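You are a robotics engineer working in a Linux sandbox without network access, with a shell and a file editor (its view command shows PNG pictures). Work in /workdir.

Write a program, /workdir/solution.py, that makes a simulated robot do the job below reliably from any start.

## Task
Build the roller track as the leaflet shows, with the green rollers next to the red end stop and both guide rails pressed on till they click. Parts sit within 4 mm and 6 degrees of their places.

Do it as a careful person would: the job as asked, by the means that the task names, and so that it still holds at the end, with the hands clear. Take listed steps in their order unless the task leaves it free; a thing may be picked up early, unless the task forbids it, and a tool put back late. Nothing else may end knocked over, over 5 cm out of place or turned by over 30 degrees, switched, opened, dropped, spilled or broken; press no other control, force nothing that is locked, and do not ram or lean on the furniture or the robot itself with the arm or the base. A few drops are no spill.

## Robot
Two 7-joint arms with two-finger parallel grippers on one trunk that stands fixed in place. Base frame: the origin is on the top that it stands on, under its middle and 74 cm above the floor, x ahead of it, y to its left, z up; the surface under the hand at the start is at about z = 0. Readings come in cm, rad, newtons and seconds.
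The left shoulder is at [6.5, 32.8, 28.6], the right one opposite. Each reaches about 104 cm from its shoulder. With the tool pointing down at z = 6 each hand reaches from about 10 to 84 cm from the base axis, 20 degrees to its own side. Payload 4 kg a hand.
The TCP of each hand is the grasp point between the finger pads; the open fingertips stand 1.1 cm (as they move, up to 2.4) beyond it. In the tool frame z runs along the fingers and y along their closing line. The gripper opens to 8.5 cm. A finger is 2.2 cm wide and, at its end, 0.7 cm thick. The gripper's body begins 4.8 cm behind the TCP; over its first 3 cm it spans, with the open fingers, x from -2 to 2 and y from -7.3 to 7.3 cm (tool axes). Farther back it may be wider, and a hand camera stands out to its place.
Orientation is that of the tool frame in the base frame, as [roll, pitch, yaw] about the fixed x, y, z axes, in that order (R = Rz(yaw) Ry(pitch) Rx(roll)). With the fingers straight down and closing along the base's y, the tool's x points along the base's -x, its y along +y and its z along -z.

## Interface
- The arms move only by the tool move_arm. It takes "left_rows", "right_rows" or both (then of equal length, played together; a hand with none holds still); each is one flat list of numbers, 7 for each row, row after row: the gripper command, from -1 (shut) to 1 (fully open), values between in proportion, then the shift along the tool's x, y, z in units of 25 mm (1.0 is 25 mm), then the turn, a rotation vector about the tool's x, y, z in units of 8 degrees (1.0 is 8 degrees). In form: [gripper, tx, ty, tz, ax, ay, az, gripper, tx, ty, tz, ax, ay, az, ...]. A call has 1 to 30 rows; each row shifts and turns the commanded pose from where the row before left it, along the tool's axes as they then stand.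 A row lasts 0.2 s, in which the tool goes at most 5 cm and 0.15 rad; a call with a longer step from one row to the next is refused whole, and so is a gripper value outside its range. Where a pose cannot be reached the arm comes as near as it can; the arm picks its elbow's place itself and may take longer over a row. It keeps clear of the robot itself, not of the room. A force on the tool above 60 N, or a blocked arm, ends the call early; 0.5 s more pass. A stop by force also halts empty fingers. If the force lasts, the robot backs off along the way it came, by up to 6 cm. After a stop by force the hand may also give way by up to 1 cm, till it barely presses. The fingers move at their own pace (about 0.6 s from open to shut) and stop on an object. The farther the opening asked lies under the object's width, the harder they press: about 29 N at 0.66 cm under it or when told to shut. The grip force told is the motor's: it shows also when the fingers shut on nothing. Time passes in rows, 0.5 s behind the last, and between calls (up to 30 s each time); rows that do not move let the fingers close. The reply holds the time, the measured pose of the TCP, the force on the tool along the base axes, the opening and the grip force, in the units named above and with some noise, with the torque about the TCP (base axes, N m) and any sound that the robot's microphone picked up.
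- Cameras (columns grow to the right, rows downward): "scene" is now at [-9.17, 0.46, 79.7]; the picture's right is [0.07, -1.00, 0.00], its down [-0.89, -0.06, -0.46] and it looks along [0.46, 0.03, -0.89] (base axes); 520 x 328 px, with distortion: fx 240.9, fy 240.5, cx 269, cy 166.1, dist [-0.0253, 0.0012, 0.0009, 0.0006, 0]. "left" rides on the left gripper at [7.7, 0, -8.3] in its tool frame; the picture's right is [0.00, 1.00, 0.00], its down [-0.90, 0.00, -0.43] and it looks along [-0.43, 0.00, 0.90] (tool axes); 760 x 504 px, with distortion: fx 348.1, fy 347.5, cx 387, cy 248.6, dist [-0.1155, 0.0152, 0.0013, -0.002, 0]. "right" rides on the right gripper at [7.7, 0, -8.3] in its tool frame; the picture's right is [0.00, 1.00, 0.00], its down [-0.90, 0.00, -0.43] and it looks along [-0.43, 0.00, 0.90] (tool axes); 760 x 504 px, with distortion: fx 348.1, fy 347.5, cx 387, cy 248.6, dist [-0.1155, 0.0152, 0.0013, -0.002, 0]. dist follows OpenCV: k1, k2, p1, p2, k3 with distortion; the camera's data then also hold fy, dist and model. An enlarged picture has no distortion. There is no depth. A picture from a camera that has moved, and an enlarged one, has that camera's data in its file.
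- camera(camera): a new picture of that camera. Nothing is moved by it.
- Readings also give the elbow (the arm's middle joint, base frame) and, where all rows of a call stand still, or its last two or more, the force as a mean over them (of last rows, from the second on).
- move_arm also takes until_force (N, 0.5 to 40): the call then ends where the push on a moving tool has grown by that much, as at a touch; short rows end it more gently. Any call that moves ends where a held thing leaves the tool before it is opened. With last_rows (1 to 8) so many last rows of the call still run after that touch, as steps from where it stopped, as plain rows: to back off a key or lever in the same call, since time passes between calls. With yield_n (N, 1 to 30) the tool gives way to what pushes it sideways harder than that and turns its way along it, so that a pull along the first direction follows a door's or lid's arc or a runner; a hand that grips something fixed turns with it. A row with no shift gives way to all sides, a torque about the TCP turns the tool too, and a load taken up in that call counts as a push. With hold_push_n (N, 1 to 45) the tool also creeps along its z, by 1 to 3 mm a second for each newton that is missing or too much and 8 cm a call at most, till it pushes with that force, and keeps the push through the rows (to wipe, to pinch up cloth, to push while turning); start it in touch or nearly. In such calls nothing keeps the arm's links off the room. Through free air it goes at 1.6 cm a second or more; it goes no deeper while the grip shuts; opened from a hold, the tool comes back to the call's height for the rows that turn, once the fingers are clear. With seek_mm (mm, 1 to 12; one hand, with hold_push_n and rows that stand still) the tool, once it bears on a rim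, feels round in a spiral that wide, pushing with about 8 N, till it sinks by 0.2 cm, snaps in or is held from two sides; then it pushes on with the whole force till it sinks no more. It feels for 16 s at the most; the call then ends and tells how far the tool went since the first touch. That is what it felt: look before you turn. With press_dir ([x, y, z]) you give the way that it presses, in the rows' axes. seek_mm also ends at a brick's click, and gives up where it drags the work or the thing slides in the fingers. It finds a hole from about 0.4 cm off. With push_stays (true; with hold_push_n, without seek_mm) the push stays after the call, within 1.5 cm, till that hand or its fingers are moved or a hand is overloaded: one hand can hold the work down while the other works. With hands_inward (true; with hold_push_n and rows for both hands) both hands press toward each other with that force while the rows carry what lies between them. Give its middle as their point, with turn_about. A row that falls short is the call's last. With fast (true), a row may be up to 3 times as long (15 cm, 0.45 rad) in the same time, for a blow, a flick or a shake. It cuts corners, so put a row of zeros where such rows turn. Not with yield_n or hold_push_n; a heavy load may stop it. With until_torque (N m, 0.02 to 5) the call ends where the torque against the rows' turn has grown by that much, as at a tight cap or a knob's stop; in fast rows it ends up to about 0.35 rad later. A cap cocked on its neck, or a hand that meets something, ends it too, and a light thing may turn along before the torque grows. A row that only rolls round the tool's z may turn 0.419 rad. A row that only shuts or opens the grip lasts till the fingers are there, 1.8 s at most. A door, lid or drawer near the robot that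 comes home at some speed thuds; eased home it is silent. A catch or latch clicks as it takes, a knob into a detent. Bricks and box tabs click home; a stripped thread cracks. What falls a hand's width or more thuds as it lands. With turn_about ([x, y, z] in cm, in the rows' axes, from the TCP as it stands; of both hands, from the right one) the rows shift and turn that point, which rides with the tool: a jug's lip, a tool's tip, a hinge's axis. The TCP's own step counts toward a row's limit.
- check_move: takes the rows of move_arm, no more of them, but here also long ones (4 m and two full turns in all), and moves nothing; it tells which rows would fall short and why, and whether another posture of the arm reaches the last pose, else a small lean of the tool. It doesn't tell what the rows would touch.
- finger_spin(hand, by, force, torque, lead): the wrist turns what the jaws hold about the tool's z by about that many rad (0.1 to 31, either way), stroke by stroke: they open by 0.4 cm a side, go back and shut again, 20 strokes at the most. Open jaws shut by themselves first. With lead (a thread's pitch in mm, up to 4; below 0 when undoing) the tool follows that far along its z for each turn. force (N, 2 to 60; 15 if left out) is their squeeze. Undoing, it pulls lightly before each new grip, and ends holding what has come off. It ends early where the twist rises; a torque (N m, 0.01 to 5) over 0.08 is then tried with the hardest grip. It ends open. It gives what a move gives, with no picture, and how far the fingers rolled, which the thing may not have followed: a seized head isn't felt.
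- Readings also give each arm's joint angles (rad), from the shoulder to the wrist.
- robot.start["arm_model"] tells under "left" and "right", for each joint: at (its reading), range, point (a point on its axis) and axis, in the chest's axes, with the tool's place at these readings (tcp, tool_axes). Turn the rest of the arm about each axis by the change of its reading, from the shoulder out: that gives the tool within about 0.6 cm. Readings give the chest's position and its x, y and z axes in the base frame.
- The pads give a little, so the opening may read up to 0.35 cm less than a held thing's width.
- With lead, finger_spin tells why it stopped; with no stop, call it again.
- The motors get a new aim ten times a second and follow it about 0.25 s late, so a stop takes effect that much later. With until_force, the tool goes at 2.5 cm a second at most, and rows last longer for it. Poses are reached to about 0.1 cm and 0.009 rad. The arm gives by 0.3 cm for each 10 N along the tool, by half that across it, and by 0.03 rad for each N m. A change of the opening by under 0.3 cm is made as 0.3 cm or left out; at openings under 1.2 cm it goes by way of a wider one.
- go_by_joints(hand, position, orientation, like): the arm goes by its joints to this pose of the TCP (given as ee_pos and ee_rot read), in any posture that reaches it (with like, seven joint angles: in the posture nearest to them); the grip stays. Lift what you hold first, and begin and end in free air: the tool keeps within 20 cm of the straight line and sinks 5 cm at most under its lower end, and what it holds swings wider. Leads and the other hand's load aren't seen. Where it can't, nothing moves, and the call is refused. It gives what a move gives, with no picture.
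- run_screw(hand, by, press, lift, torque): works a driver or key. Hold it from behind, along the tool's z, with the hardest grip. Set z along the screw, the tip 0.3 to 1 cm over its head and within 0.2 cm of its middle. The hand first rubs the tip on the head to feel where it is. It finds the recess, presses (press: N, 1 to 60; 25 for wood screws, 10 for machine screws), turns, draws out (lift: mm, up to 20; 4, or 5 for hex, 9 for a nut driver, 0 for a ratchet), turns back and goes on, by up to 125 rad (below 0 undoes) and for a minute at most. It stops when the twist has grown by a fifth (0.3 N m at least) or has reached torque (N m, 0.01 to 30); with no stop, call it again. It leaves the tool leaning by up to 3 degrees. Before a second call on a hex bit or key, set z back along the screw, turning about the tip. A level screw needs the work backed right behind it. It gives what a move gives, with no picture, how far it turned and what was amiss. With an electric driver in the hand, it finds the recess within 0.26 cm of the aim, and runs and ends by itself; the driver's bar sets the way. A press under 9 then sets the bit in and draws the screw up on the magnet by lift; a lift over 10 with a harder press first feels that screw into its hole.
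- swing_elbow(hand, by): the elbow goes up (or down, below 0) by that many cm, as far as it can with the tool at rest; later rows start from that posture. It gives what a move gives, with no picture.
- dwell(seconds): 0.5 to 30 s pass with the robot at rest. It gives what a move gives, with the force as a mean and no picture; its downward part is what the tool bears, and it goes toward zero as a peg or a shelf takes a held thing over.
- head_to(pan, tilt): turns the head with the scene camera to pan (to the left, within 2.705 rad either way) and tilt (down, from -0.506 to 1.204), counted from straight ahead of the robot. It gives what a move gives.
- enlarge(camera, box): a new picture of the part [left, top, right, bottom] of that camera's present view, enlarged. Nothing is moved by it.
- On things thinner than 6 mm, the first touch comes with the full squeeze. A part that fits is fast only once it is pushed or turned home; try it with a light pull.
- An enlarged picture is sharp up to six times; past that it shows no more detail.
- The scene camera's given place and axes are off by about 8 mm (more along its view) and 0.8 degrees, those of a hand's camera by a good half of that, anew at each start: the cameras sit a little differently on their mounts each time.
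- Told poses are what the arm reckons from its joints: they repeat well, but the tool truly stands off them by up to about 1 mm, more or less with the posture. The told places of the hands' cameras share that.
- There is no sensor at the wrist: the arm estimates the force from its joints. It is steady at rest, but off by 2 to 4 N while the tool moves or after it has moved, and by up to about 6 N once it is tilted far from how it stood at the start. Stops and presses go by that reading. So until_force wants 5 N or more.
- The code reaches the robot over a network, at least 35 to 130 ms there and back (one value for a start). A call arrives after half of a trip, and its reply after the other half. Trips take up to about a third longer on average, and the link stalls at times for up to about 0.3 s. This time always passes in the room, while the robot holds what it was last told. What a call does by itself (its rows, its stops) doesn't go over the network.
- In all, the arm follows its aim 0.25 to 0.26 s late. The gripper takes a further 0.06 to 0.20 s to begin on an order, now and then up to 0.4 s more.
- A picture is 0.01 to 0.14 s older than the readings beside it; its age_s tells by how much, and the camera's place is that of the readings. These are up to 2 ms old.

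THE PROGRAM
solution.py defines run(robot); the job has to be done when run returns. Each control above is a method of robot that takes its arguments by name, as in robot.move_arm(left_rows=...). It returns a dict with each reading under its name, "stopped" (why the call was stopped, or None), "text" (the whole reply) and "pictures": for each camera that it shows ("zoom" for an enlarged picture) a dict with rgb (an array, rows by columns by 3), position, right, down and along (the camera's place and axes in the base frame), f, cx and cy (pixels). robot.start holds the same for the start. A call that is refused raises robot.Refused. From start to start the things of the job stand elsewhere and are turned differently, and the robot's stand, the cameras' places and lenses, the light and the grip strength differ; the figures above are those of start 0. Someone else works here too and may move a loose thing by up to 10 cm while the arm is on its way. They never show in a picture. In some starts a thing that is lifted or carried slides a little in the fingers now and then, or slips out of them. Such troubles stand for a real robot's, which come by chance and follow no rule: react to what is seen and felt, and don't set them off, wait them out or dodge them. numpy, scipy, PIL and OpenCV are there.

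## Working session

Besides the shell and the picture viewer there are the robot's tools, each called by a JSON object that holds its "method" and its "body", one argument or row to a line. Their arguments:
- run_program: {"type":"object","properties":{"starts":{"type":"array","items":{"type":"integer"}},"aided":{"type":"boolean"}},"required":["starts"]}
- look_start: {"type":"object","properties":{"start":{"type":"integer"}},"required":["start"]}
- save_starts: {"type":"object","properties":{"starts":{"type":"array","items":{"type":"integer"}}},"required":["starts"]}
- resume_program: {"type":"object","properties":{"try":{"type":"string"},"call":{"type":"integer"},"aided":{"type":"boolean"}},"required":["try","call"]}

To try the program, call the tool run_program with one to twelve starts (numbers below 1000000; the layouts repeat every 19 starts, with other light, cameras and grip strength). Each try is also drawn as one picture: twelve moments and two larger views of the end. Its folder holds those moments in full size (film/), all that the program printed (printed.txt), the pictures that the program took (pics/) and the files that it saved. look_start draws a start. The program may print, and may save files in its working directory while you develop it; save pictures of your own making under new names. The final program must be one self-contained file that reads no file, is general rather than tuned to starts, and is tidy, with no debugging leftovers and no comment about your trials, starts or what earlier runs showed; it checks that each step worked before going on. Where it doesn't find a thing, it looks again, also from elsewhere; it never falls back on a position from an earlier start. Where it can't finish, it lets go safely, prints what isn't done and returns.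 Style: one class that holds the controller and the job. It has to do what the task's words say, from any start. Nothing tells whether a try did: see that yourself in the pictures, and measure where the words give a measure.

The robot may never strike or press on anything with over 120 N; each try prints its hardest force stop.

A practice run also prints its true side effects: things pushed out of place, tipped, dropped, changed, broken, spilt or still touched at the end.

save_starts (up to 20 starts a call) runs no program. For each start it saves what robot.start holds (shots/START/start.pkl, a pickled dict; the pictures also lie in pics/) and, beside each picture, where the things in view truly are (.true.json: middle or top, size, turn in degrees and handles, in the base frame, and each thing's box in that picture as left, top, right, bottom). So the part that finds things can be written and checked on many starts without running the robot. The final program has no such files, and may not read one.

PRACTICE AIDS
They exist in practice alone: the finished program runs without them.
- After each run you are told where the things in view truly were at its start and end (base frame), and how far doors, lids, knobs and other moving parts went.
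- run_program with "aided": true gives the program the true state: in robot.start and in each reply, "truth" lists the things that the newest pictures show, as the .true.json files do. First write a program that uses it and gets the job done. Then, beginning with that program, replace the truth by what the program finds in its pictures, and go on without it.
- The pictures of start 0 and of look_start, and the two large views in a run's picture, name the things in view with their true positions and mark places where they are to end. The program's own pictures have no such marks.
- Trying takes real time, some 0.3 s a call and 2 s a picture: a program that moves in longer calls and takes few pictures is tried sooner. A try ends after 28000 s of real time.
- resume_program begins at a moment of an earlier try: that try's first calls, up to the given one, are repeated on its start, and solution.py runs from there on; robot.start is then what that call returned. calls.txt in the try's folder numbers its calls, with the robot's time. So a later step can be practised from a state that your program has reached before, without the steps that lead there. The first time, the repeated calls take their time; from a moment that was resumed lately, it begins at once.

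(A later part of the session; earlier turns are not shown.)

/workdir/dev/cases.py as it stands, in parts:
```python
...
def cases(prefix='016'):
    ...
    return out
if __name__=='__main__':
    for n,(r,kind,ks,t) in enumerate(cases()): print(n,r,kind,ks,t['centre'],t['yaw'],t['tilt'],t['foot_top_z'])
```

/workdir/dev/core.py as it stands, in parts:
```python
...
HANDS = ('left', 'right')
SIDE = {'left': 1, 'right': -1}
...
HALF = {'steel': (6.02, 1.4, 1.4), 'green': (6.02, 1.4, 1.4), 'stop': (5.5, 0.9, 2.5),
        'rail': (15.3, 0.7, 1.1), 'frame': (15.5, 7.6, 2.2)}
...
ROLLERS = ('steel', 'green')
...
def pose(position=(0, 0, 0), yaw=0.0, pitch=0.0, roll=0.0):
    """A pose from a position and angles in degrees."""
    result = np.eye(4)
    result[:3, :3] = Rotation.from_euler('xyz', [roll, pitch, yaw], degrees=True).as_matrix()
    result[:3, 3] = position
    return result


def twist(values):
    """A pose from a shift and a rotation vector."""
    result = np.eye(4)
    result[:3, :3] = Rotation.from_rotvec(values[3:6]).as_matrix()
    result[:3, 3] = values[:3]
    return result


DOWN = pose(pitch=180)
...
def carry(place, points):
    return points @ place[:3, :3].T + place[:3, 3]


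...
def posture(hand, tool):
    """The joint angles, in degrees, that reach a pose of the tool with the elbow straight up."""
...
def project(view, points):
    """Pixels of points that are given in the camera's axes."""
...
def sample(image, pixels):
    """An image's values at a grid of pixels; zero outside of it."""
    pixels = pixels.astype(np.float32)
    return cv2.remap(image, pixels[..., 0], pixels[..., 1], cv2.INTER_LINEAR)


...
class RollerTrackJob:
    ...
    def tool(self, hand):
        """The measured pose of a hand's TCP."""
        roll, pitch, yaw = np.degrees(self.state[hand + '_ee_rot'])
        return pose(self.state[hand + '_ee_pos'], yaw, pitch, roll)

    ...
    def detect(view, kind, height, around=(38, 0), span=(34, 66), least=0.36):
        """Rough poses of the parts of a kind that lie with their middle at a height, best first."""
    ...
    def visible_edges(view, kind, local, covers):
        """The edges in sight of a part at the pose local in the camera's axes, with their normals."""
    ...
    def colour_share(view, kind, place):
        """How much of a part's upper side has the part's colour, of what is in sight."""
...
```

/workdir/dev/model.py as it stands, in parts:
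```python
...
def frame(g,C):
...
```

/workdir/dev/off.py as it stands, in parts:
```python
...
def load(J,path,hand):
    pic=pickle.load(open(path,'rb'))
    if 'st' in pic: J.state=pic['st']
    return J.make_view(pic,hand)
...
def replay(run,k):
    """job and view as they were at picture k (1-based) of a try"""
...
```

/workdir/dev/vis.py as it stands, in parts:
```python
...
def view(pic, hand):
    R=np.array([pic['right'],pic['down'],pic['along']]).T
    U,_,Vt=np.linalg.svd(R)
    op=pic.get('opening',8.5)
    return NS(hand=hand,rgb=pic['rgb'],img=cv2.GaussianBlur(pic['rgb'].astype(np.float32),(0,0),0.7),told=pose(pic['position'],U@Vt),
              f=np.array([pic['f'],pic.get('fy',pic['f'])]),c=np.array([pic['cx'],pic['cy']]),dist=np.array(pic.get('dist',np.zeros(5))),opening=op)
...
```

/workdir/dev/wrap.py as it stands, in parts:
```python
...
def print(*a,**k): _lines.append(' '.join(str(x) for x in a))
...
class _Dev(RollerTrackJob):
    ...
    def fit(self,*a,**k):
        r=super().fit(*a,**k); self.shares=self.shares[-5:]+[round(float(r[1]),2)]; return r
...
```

View /workdir/pics/m1.png

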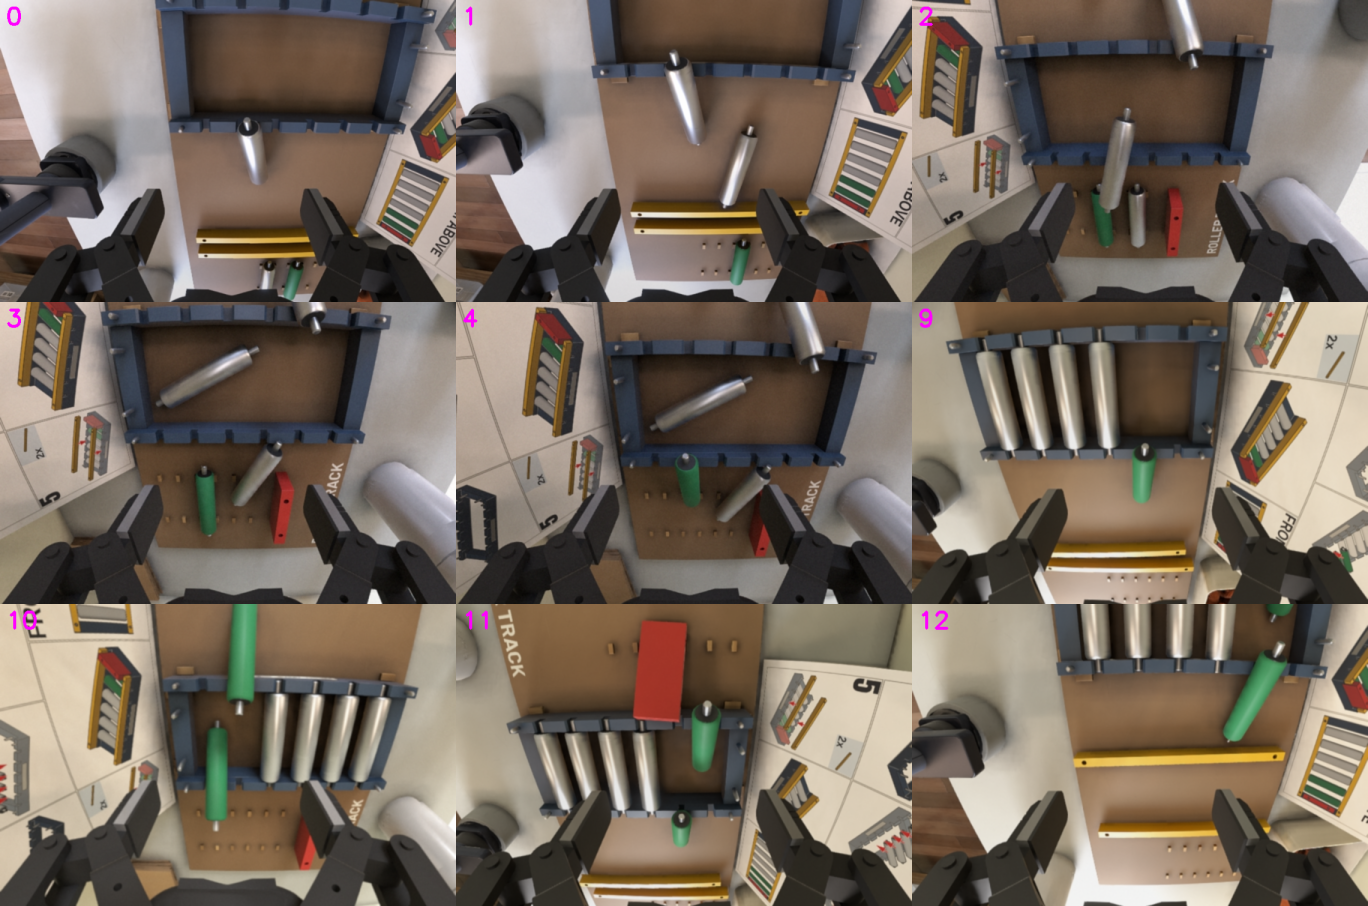

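```bash
cd /workdir/dev; export OMP_NUM_THREADS=1; cat > t16.py <<'EOF'
from cases import *
import sys
def lying(middle,d,roll=0):
    return pose(middle,np.degrees(np.arctan2(d[1],d[0])),-np.degrees(np.arcsin(d[2]/norm(d))),roll)
def bottom(kind,place):
    if kind in ROLLERS: return place[2,3]-abs(place[2,0])*HALF[kind][0]-1.4*np.sqrt(1-place[2,0]**2)
    return place[2,3]-np.abs(place[2,:3])@HALF[kind]
def untangle(J,view,kind,rough):
    eye,floor=view.pose[:3,3],J.frame[view.camera][2,3]
    ray=(rough[:3,3]-eye)/(rough[2,3]-eye[2])
    covers=J.covers(view.camera,frame=True)
    fits=[]
    for height,rise,roll in itertools.product((1.4,3,4.6,6.2),(0,-2,2,-4.5,4.5),(0,) if kind in ROLLERS else (0,90,45,-45)):
        guess=lying(eye+ray*(floor+height-eye[2]),rough[:3,0]+ray*rise/HALF[kind][0],roll)
        if bottom(kind,guess)<floor-1.2: continue
        level=pose(roll=-roll)
        place=scan2(J,view,kind,guess,level,covers)
        place,share=J.fit(view,kind,place,(1,1,1.5,0.003 if kind in ROLLERS else 0.3,0.2,0.2),covers,radii=(6,5,4,3,2,1.5))
        if bottom(kind,place)>floor-0.5: fits.append((share,place,(height,rise,roll)))
    return sorted(fits,key=lambda f:-f[0])
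def scan2(J,view,kind,place,level,covers):
    ranges={0:(3,0.2),1:(1.2,0.15),5:(0.09,0.015)}
    place=place@level; back=inv(level)
    local=inv(view.pose)@place
    edges,normals=J.visible_edges(view,kind,local@back,covers)
    if len(edges)>=10:
        axes=[np.arange(-round(r/s),round(r/s)+1)*s for r,s in (ranges.get(a,(0,1)) for a in range(6))]
        grid=np.array(list(itertools.product(*axes)),float)
        turned=carry(back,edges[:,:3])@Rotation.from_rotvec(grid[:,3:]).as_matrix().transpose(0,2,1)
        pixels=project(view,carry(local,turned+grid[:,None,:3]).astype(np.float32))
        doubled=np.stack([normals[:,0]**2-normals[:,1]**2,2*normals.prod(1)],1)
        score=(sample(view.field*view.clear[...,None],pixels)*doubled).sum((1,2))
        place=place@twist(grid[score.argmax()])
    return place@back
if __name__=='__main__':
  C=cases()
  sel=list(map(int,sys.argv[1:])) or range(len(C))
  for n in sel:
    r,kind,ks,t=C[n]; line_=f'{n:2d} {kind:5s}'
    for k in ks:
        J,v=replay(r,k); t0=time.time(); floor=J.frame[v.camera][2,3]
        cand=J.detect(v,kind,floor+3,v.tool[:2,3],(22,22),0.15)
        res=[]
        for c in cand:
            eye=v.pose[:3,3]; tc=np.array(t['centre']); q=eye+(tc-eye)*(floor+3-eye[2])/(tc[2]-eye[2])
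            if norm(q-c[:3,3])>5: continue
            f=untangle(J,v,kind,c)
            if f: res.append(f[0])
        if res:
            s,p,h=max(res,key=lambda f:f[0]); e=Rotation.from_matrix(p[:3,:3]).as_euler('xyz',degrees=True)
            line_+=f' | {len(cand)}c sh {s:.2f} col {J.colour_share(v,kind,p):.2f} err {norm(p[:3,3]-t["centre"]):.1f} rp {e[0]:4.0f} {e[1]:3.0f} {time.time()-t0:3.0f}s'
        else: line_+=f' | {len(cand)}c none'+' '*36
    print(line_,flush=True)
EOF
(python3 t16.py $(seq 0 19) > o1.txt &  python3 t16.py $(seq 20 38) > o2.txt; wait); cat o1.txt o2.txt
```

```text
 0 steel | 8c sh 0.70 col 0.82 err 0.3 rp   -2 -28   3s | 8c sh 0.72 col 0.82 err 0.2 rp   -2 -28   2s
 1 steel | 8c sh 0.69 col 0.70 err 1.6 rp   -0 -17   2s | 8c sh 0.66 col 0.75 err 3.3 rp    1  -8   2s
 2 steel | 8c sh 0.97 col 0.99 err 0.4 rp   -0  -7   2s | 8c sh 0.89 col 0.99 err 0.4 rp   -1  -7   2s
 3 steel | 8c sh 0.68 col 0.95 err 0.2 rp   -0  -1   1s | 8c sh 0.61 col 0.94 err 0.1 rp   -0  -2   1s
 4 green | 8c sh 0.98 col 0.81 err 0.2 rp    1  30   3s | 8c sh 0.96 col 0.83 err 0.3 rp    0  29   3s
 5 green | 8c sh 0.93 col 0.96 err 0.1 rp   -1 -15   2s | 8c sh 0.94 col 0.96 err 0.1 rp    0 -16   1s
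 6 stop  | 8c sh 0.78 col 0.82 err 4.2 rp   89  10  29s | 8c sh 1.00 col 1.00 err 0.1 rp   31   0  40s
 7 rail  | 8c sh 0.95 col 0.70 err 0.1 rp    2  10  26s | 8c sh 1.00 col 0.37 err 0.1 rp    3  10  14s
 8 rail  | 8c sh 1.00 col 0.72 err 0.9 rp   58   8  13s | 8c sh 1.00 col 0.93 err 0.2 rp   51   3  15s
 9 green | 8c sh 1.00 col 0.82 err 0.1 rp   -1 -29   1s | 8c sh 1.00 col 0.82 err 0.1 rp   -1 -29   1s
10 green | 8c sh 0.63 col 0.87 err 0.4 rp   -1 -28   1s | 8c sh 0.69 col 0.87 err 0.3 rp    1 -28   1s
11 stop  | 8c sh 0.98 col 1.00 err 0.2 rp   91  25  27s | 8c sh 0.95 col 0.98 err 0.2 rp   91  25  19s
12 rail  | 8c sh 0.94 col 1.00 err 0.1 rp    0  -0  15s | 8c sh 0.98 col 1.00 err 0.1 rp   -1  -1  17s
13 rail  | 8c sh 0.87 col 0.79 err 0.5 rp   18   2  25s | 8c sh 0.94 col 0.84 err 1.4 rp   37   1  31s
14 steel | 8c sh 0.82 col 0.93 err 0.2 rp   -0   1   1s | 8c sh 0.82 col 0.93 err 0.2 rp   -0   1   1s
15 steel | 8c sh 0.70 col 0.99 err 0.2 rp    0   1   1s | 8c sh 0.73 col 0.99 err 0.2 rp    0   1   1s
16 steel | 8c sh 0.98 col 0.90 err 0.5 rp   -0  16   1s | 8c sh 0.94 col 0.90 err 0.3 rp   -0  16   1s
17 steel | 8c sh 0.71 col 0.94 err 0.3 rp   -1 -22   1s | 8c sh 0.69 col 0.94 err 0.3 rp   -1 -23   1s
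18 stop  | 8c sh 0.85 col 0.91 err 0.1 rp    0   0  20s | 8c sh 0.91 col 0.87 err 0.4 rp    0  -1  13s
19 rail  | 8c sh 0.88 col 1.00 err 0.6 rp   80   0  34s | 7c sh 0.83 col 1.00 err 0.3 rp   90   0  21s
20 rail  | 8c sh 1.00 col 1.00 err 5.2 rp  -85   1  31s | 8c sh 0.83 col 1.00 err 4.3 rp   67  -0  27s
21 steel | 8c sh 0.89 col 0.89 err 0.2 rp   -0   8   1s | 8c sh 0.89 col 0.88 err 0.2 rp   -0   8   2s
22 steel | 8c sh 0.49 col 0.66 err 1.1 rp   -0   4   2s | 8c sh 0.59 col 0.66 err 1.3 rp   -0   1   1s
23 green | 8c sh 0.76 col 0.96 err 0.1 rp    0  12   1s | 8c sh 0.89 col 0.96 err 0.1 rp    0  13   1s
24 stop  | 8c sh 1.00 col 0.99 err 0.1 rp    7 -46  11s | 8c sh 0.46 col 0.66 err 1.4 rp   90 -17  29s
25 rail  | 8c sh 1.00 col 1.00 err 0.0 rp  101   9  30s | 8c sh 0.99 col 1.00 err 6.7 rp    1   0  26s
26 rail  | 8c sh 0.63 col 1.00 err 0.1 rp   88  -1  14s | 8c sh 0.56 col 1.00 err 0.1 rp   89  -0  15s
27 steel | 8c sh 0.85 col 0.76 err 0.2 rp    1 -16   1s | 8c sh 0.85 col 0.77 err 0.2 rp    1 -16   1s
28 steel | 8c sh 0.86 col 0.87 err 0.3 rp   -0   2   1s | 8c sh 0.82 col 0.86 err 0.3 rp   -0   2   1s
29 steel | 8c sh 0.50 col 0.80 err 5.6 rp   -0  -0   1s | 8c sh 0.50 col 0.71 err 4.1 rp   -0 -60   1s
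30 steel | 8c sh 0.89 col 0.96 err 4.3 rp   -0  -0   2s | 8c sh 0.93 col 0.95 err 4.2 rp    0   0   2s
31 green | 8c none                                     | 8c none                                    
32 green | 8c sh 0.94 col 0.96 err 0.2 rp   -1 -17   2s | 8c sh 0.93 col 0.96 err 0.1 rp   -0 -16   1s
33 stop  | 8c sh 0.74 col 1.00 err 0.7 rp  -66   1  32s | 8c sh 0.62 col 0.98 err 0.7 rp  -69   1  20s
34 rail  | 8c sh 0.88 col 1.00 err 5.7 rp   61  -0  28s | 8c sh 0.87 col 0.72 err 0.0 rp    4  10  29s
35 rail  | 8c sh 0.80 col 1.00 err 0.1 rp   91   3  17s | 8c sh 0.81 col 0.98 err 0.0 rp   91   3  19s
36 stop  | 8c sh 0.82 col 1.00 err 2.8 rp  104  -3  25s | 8c sh 0.81 col 1.00 err 0.5 rp   90   2  21s
37 rail  | 8c sh 0.96 col 1.00 err 0.1 rp    0   1  24s | 8c sh 1.00 col 1.00 err 0.2 rp    1   0  22s
38 rail  | 8c sh 0.94 col 1.00 err 0.1 rp    0   0  38s | 8c sh 0.98 col 1.00 err 0.1 rp    1   0  40s
```

```bash
cd /workdir; grep -h "inhand" runs/014_*/log.txt runs/016_*/log.txt | python3 -c "
import sys,re,numpy as np
v=np.array([[float(x) for x in re.findall(r'-?\d+\.\d+',l)[:6]] for l in sys.stdin])
print(len(v)); 
for i,n in ((1,'y'),(3,'roll'),(5,'yaw')): print(n,np.percentile(v[:,i],[0,1,10,50,90,99,100]).round(2))
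"
cd dev; cat > t17.py <<'EOF'
from core import *
for kind,a,b,ga,gb in (('stop',3.7,1.5,1.5,2.7),('rail',5.8,5.8,1.95,2.0)):
  for mx,mz in ((36,16),(38,18),(40,20)):
    for g in HANDS:
        t=HANDS[1-HANDS.index(g)]
        for turn in (0,180):
            U=pose((mx,0,mz),roll=-45*SIDE[g])@pose(yaw=turn); P=pose((mx,0,mz),roll=45*SIDE[g])@pose(yaw=turn+180)
            G=U@pose((-a,0,ga))@DOWN; T=P@pose((-b,0,gb))@DOWN; T0=P@pose((-b,0,gb+7.5))@DOWN
            if g=='left': print(kind,mx,mz,g,turn,posture(g,G).round().astype(int),posture(t,T).round().astype(int),posture(t,T0).round().astype(int))
EOF
python3 t17.py; python3 -c "
import pickle;s=pickle.load(open('/workdir/shots/0/start.pkl','rb'));import numpy as np
m=s['arm_model']['left']; print([np.degrees(j['range']).round().tolist() for j in (m['joints'] if 'joints' in m else m)])"
```

```text
245
y [-0.16 -0.16 -0.1   0.01  0.09  0.12  0.12]
roll [-0.3 -0.3 -0.2  0.   0.1  0.2  0.2]
yaw [-0.6 -0.5 -0.2  0.   0.2  0.4  0.4]
stop 36 16 left 0 [  21   21    0  135  -86   41 -124] [ 16  24   0 127 -75  45  47] [  7  15   0 124 -61  53  37]
stop 36 16 left 180 [ 17  27   0 123 -75  44  47] [  18   21    0  132  -79   43 -129] [   8   12    0  129  -63   52 -141]
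stop 38 18 left 0 [  20   20    0  131  -78   43 -133] [ 15  23   0 122 -69  47  40] [  7  15   0 119 -58  56  32]
stop 38 18 left 180 [ 16  26   0 118 -69  47  39] [  17   20    0  127  -72   45 -137] [   7   12    0  124  -59   55 -147]
stop 40 20 left 0 [  18   19    0  126  -71   45 -141] [ 15  22   0 117 -64  49  34] [  6  15   0 114 -55  59  27]
stop 40 20 left 180 [ 15  25   0 113 -64  49  33] [  16   19    0  122  -67   48 -144] [   7   12    0  119  -56   58 -152]
rail 36 16 left 0 [  22   19    0  138  -88   41 -122] [ 15  28   0 119 -72  46  43] [  7  21   0 118 -60  54  35]
rail 36 16 left 180 [ 15  28   0 119 -72  46  44] [  22   19    0  138  -88   41 -123] [  10    8    0  136  -66   49 -139]
rail 38 18 left 0 [  21   17    0  134  -79   42 -132] [ 14  27   0 115 -66  48  37] [  7  21   0 112 -57  57  30]
rail 38 18 left 180 [ 15  27   0 115 -67  48  37] [  20   17    0  134  -79   42 -132] [  10    8    0  131  -62   52 -145]
rail 40 20 left 0 [  19   16    0  129  -72   45 -140] [ 14  27   0 110 -62  51  31] [  6  21   0 107 -54  60  25]
rail 40 20 left 180 [ 14  27   0 110 -62  51  31] [  19   16    0  129  -72   45 -140] [   9    8    0  126  -58   55 -150]Traceback (most recent call last):
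  File "<string>", line 3, in <module>
    m=s['arm_model']['left']; print([np.degrees(j['range']).round().tolist() for j in (m['joints'] if 'joints' in m else m)])
                                                ~^^^^^^^^^
TypeError: string indices must be integers, not 'str'
```

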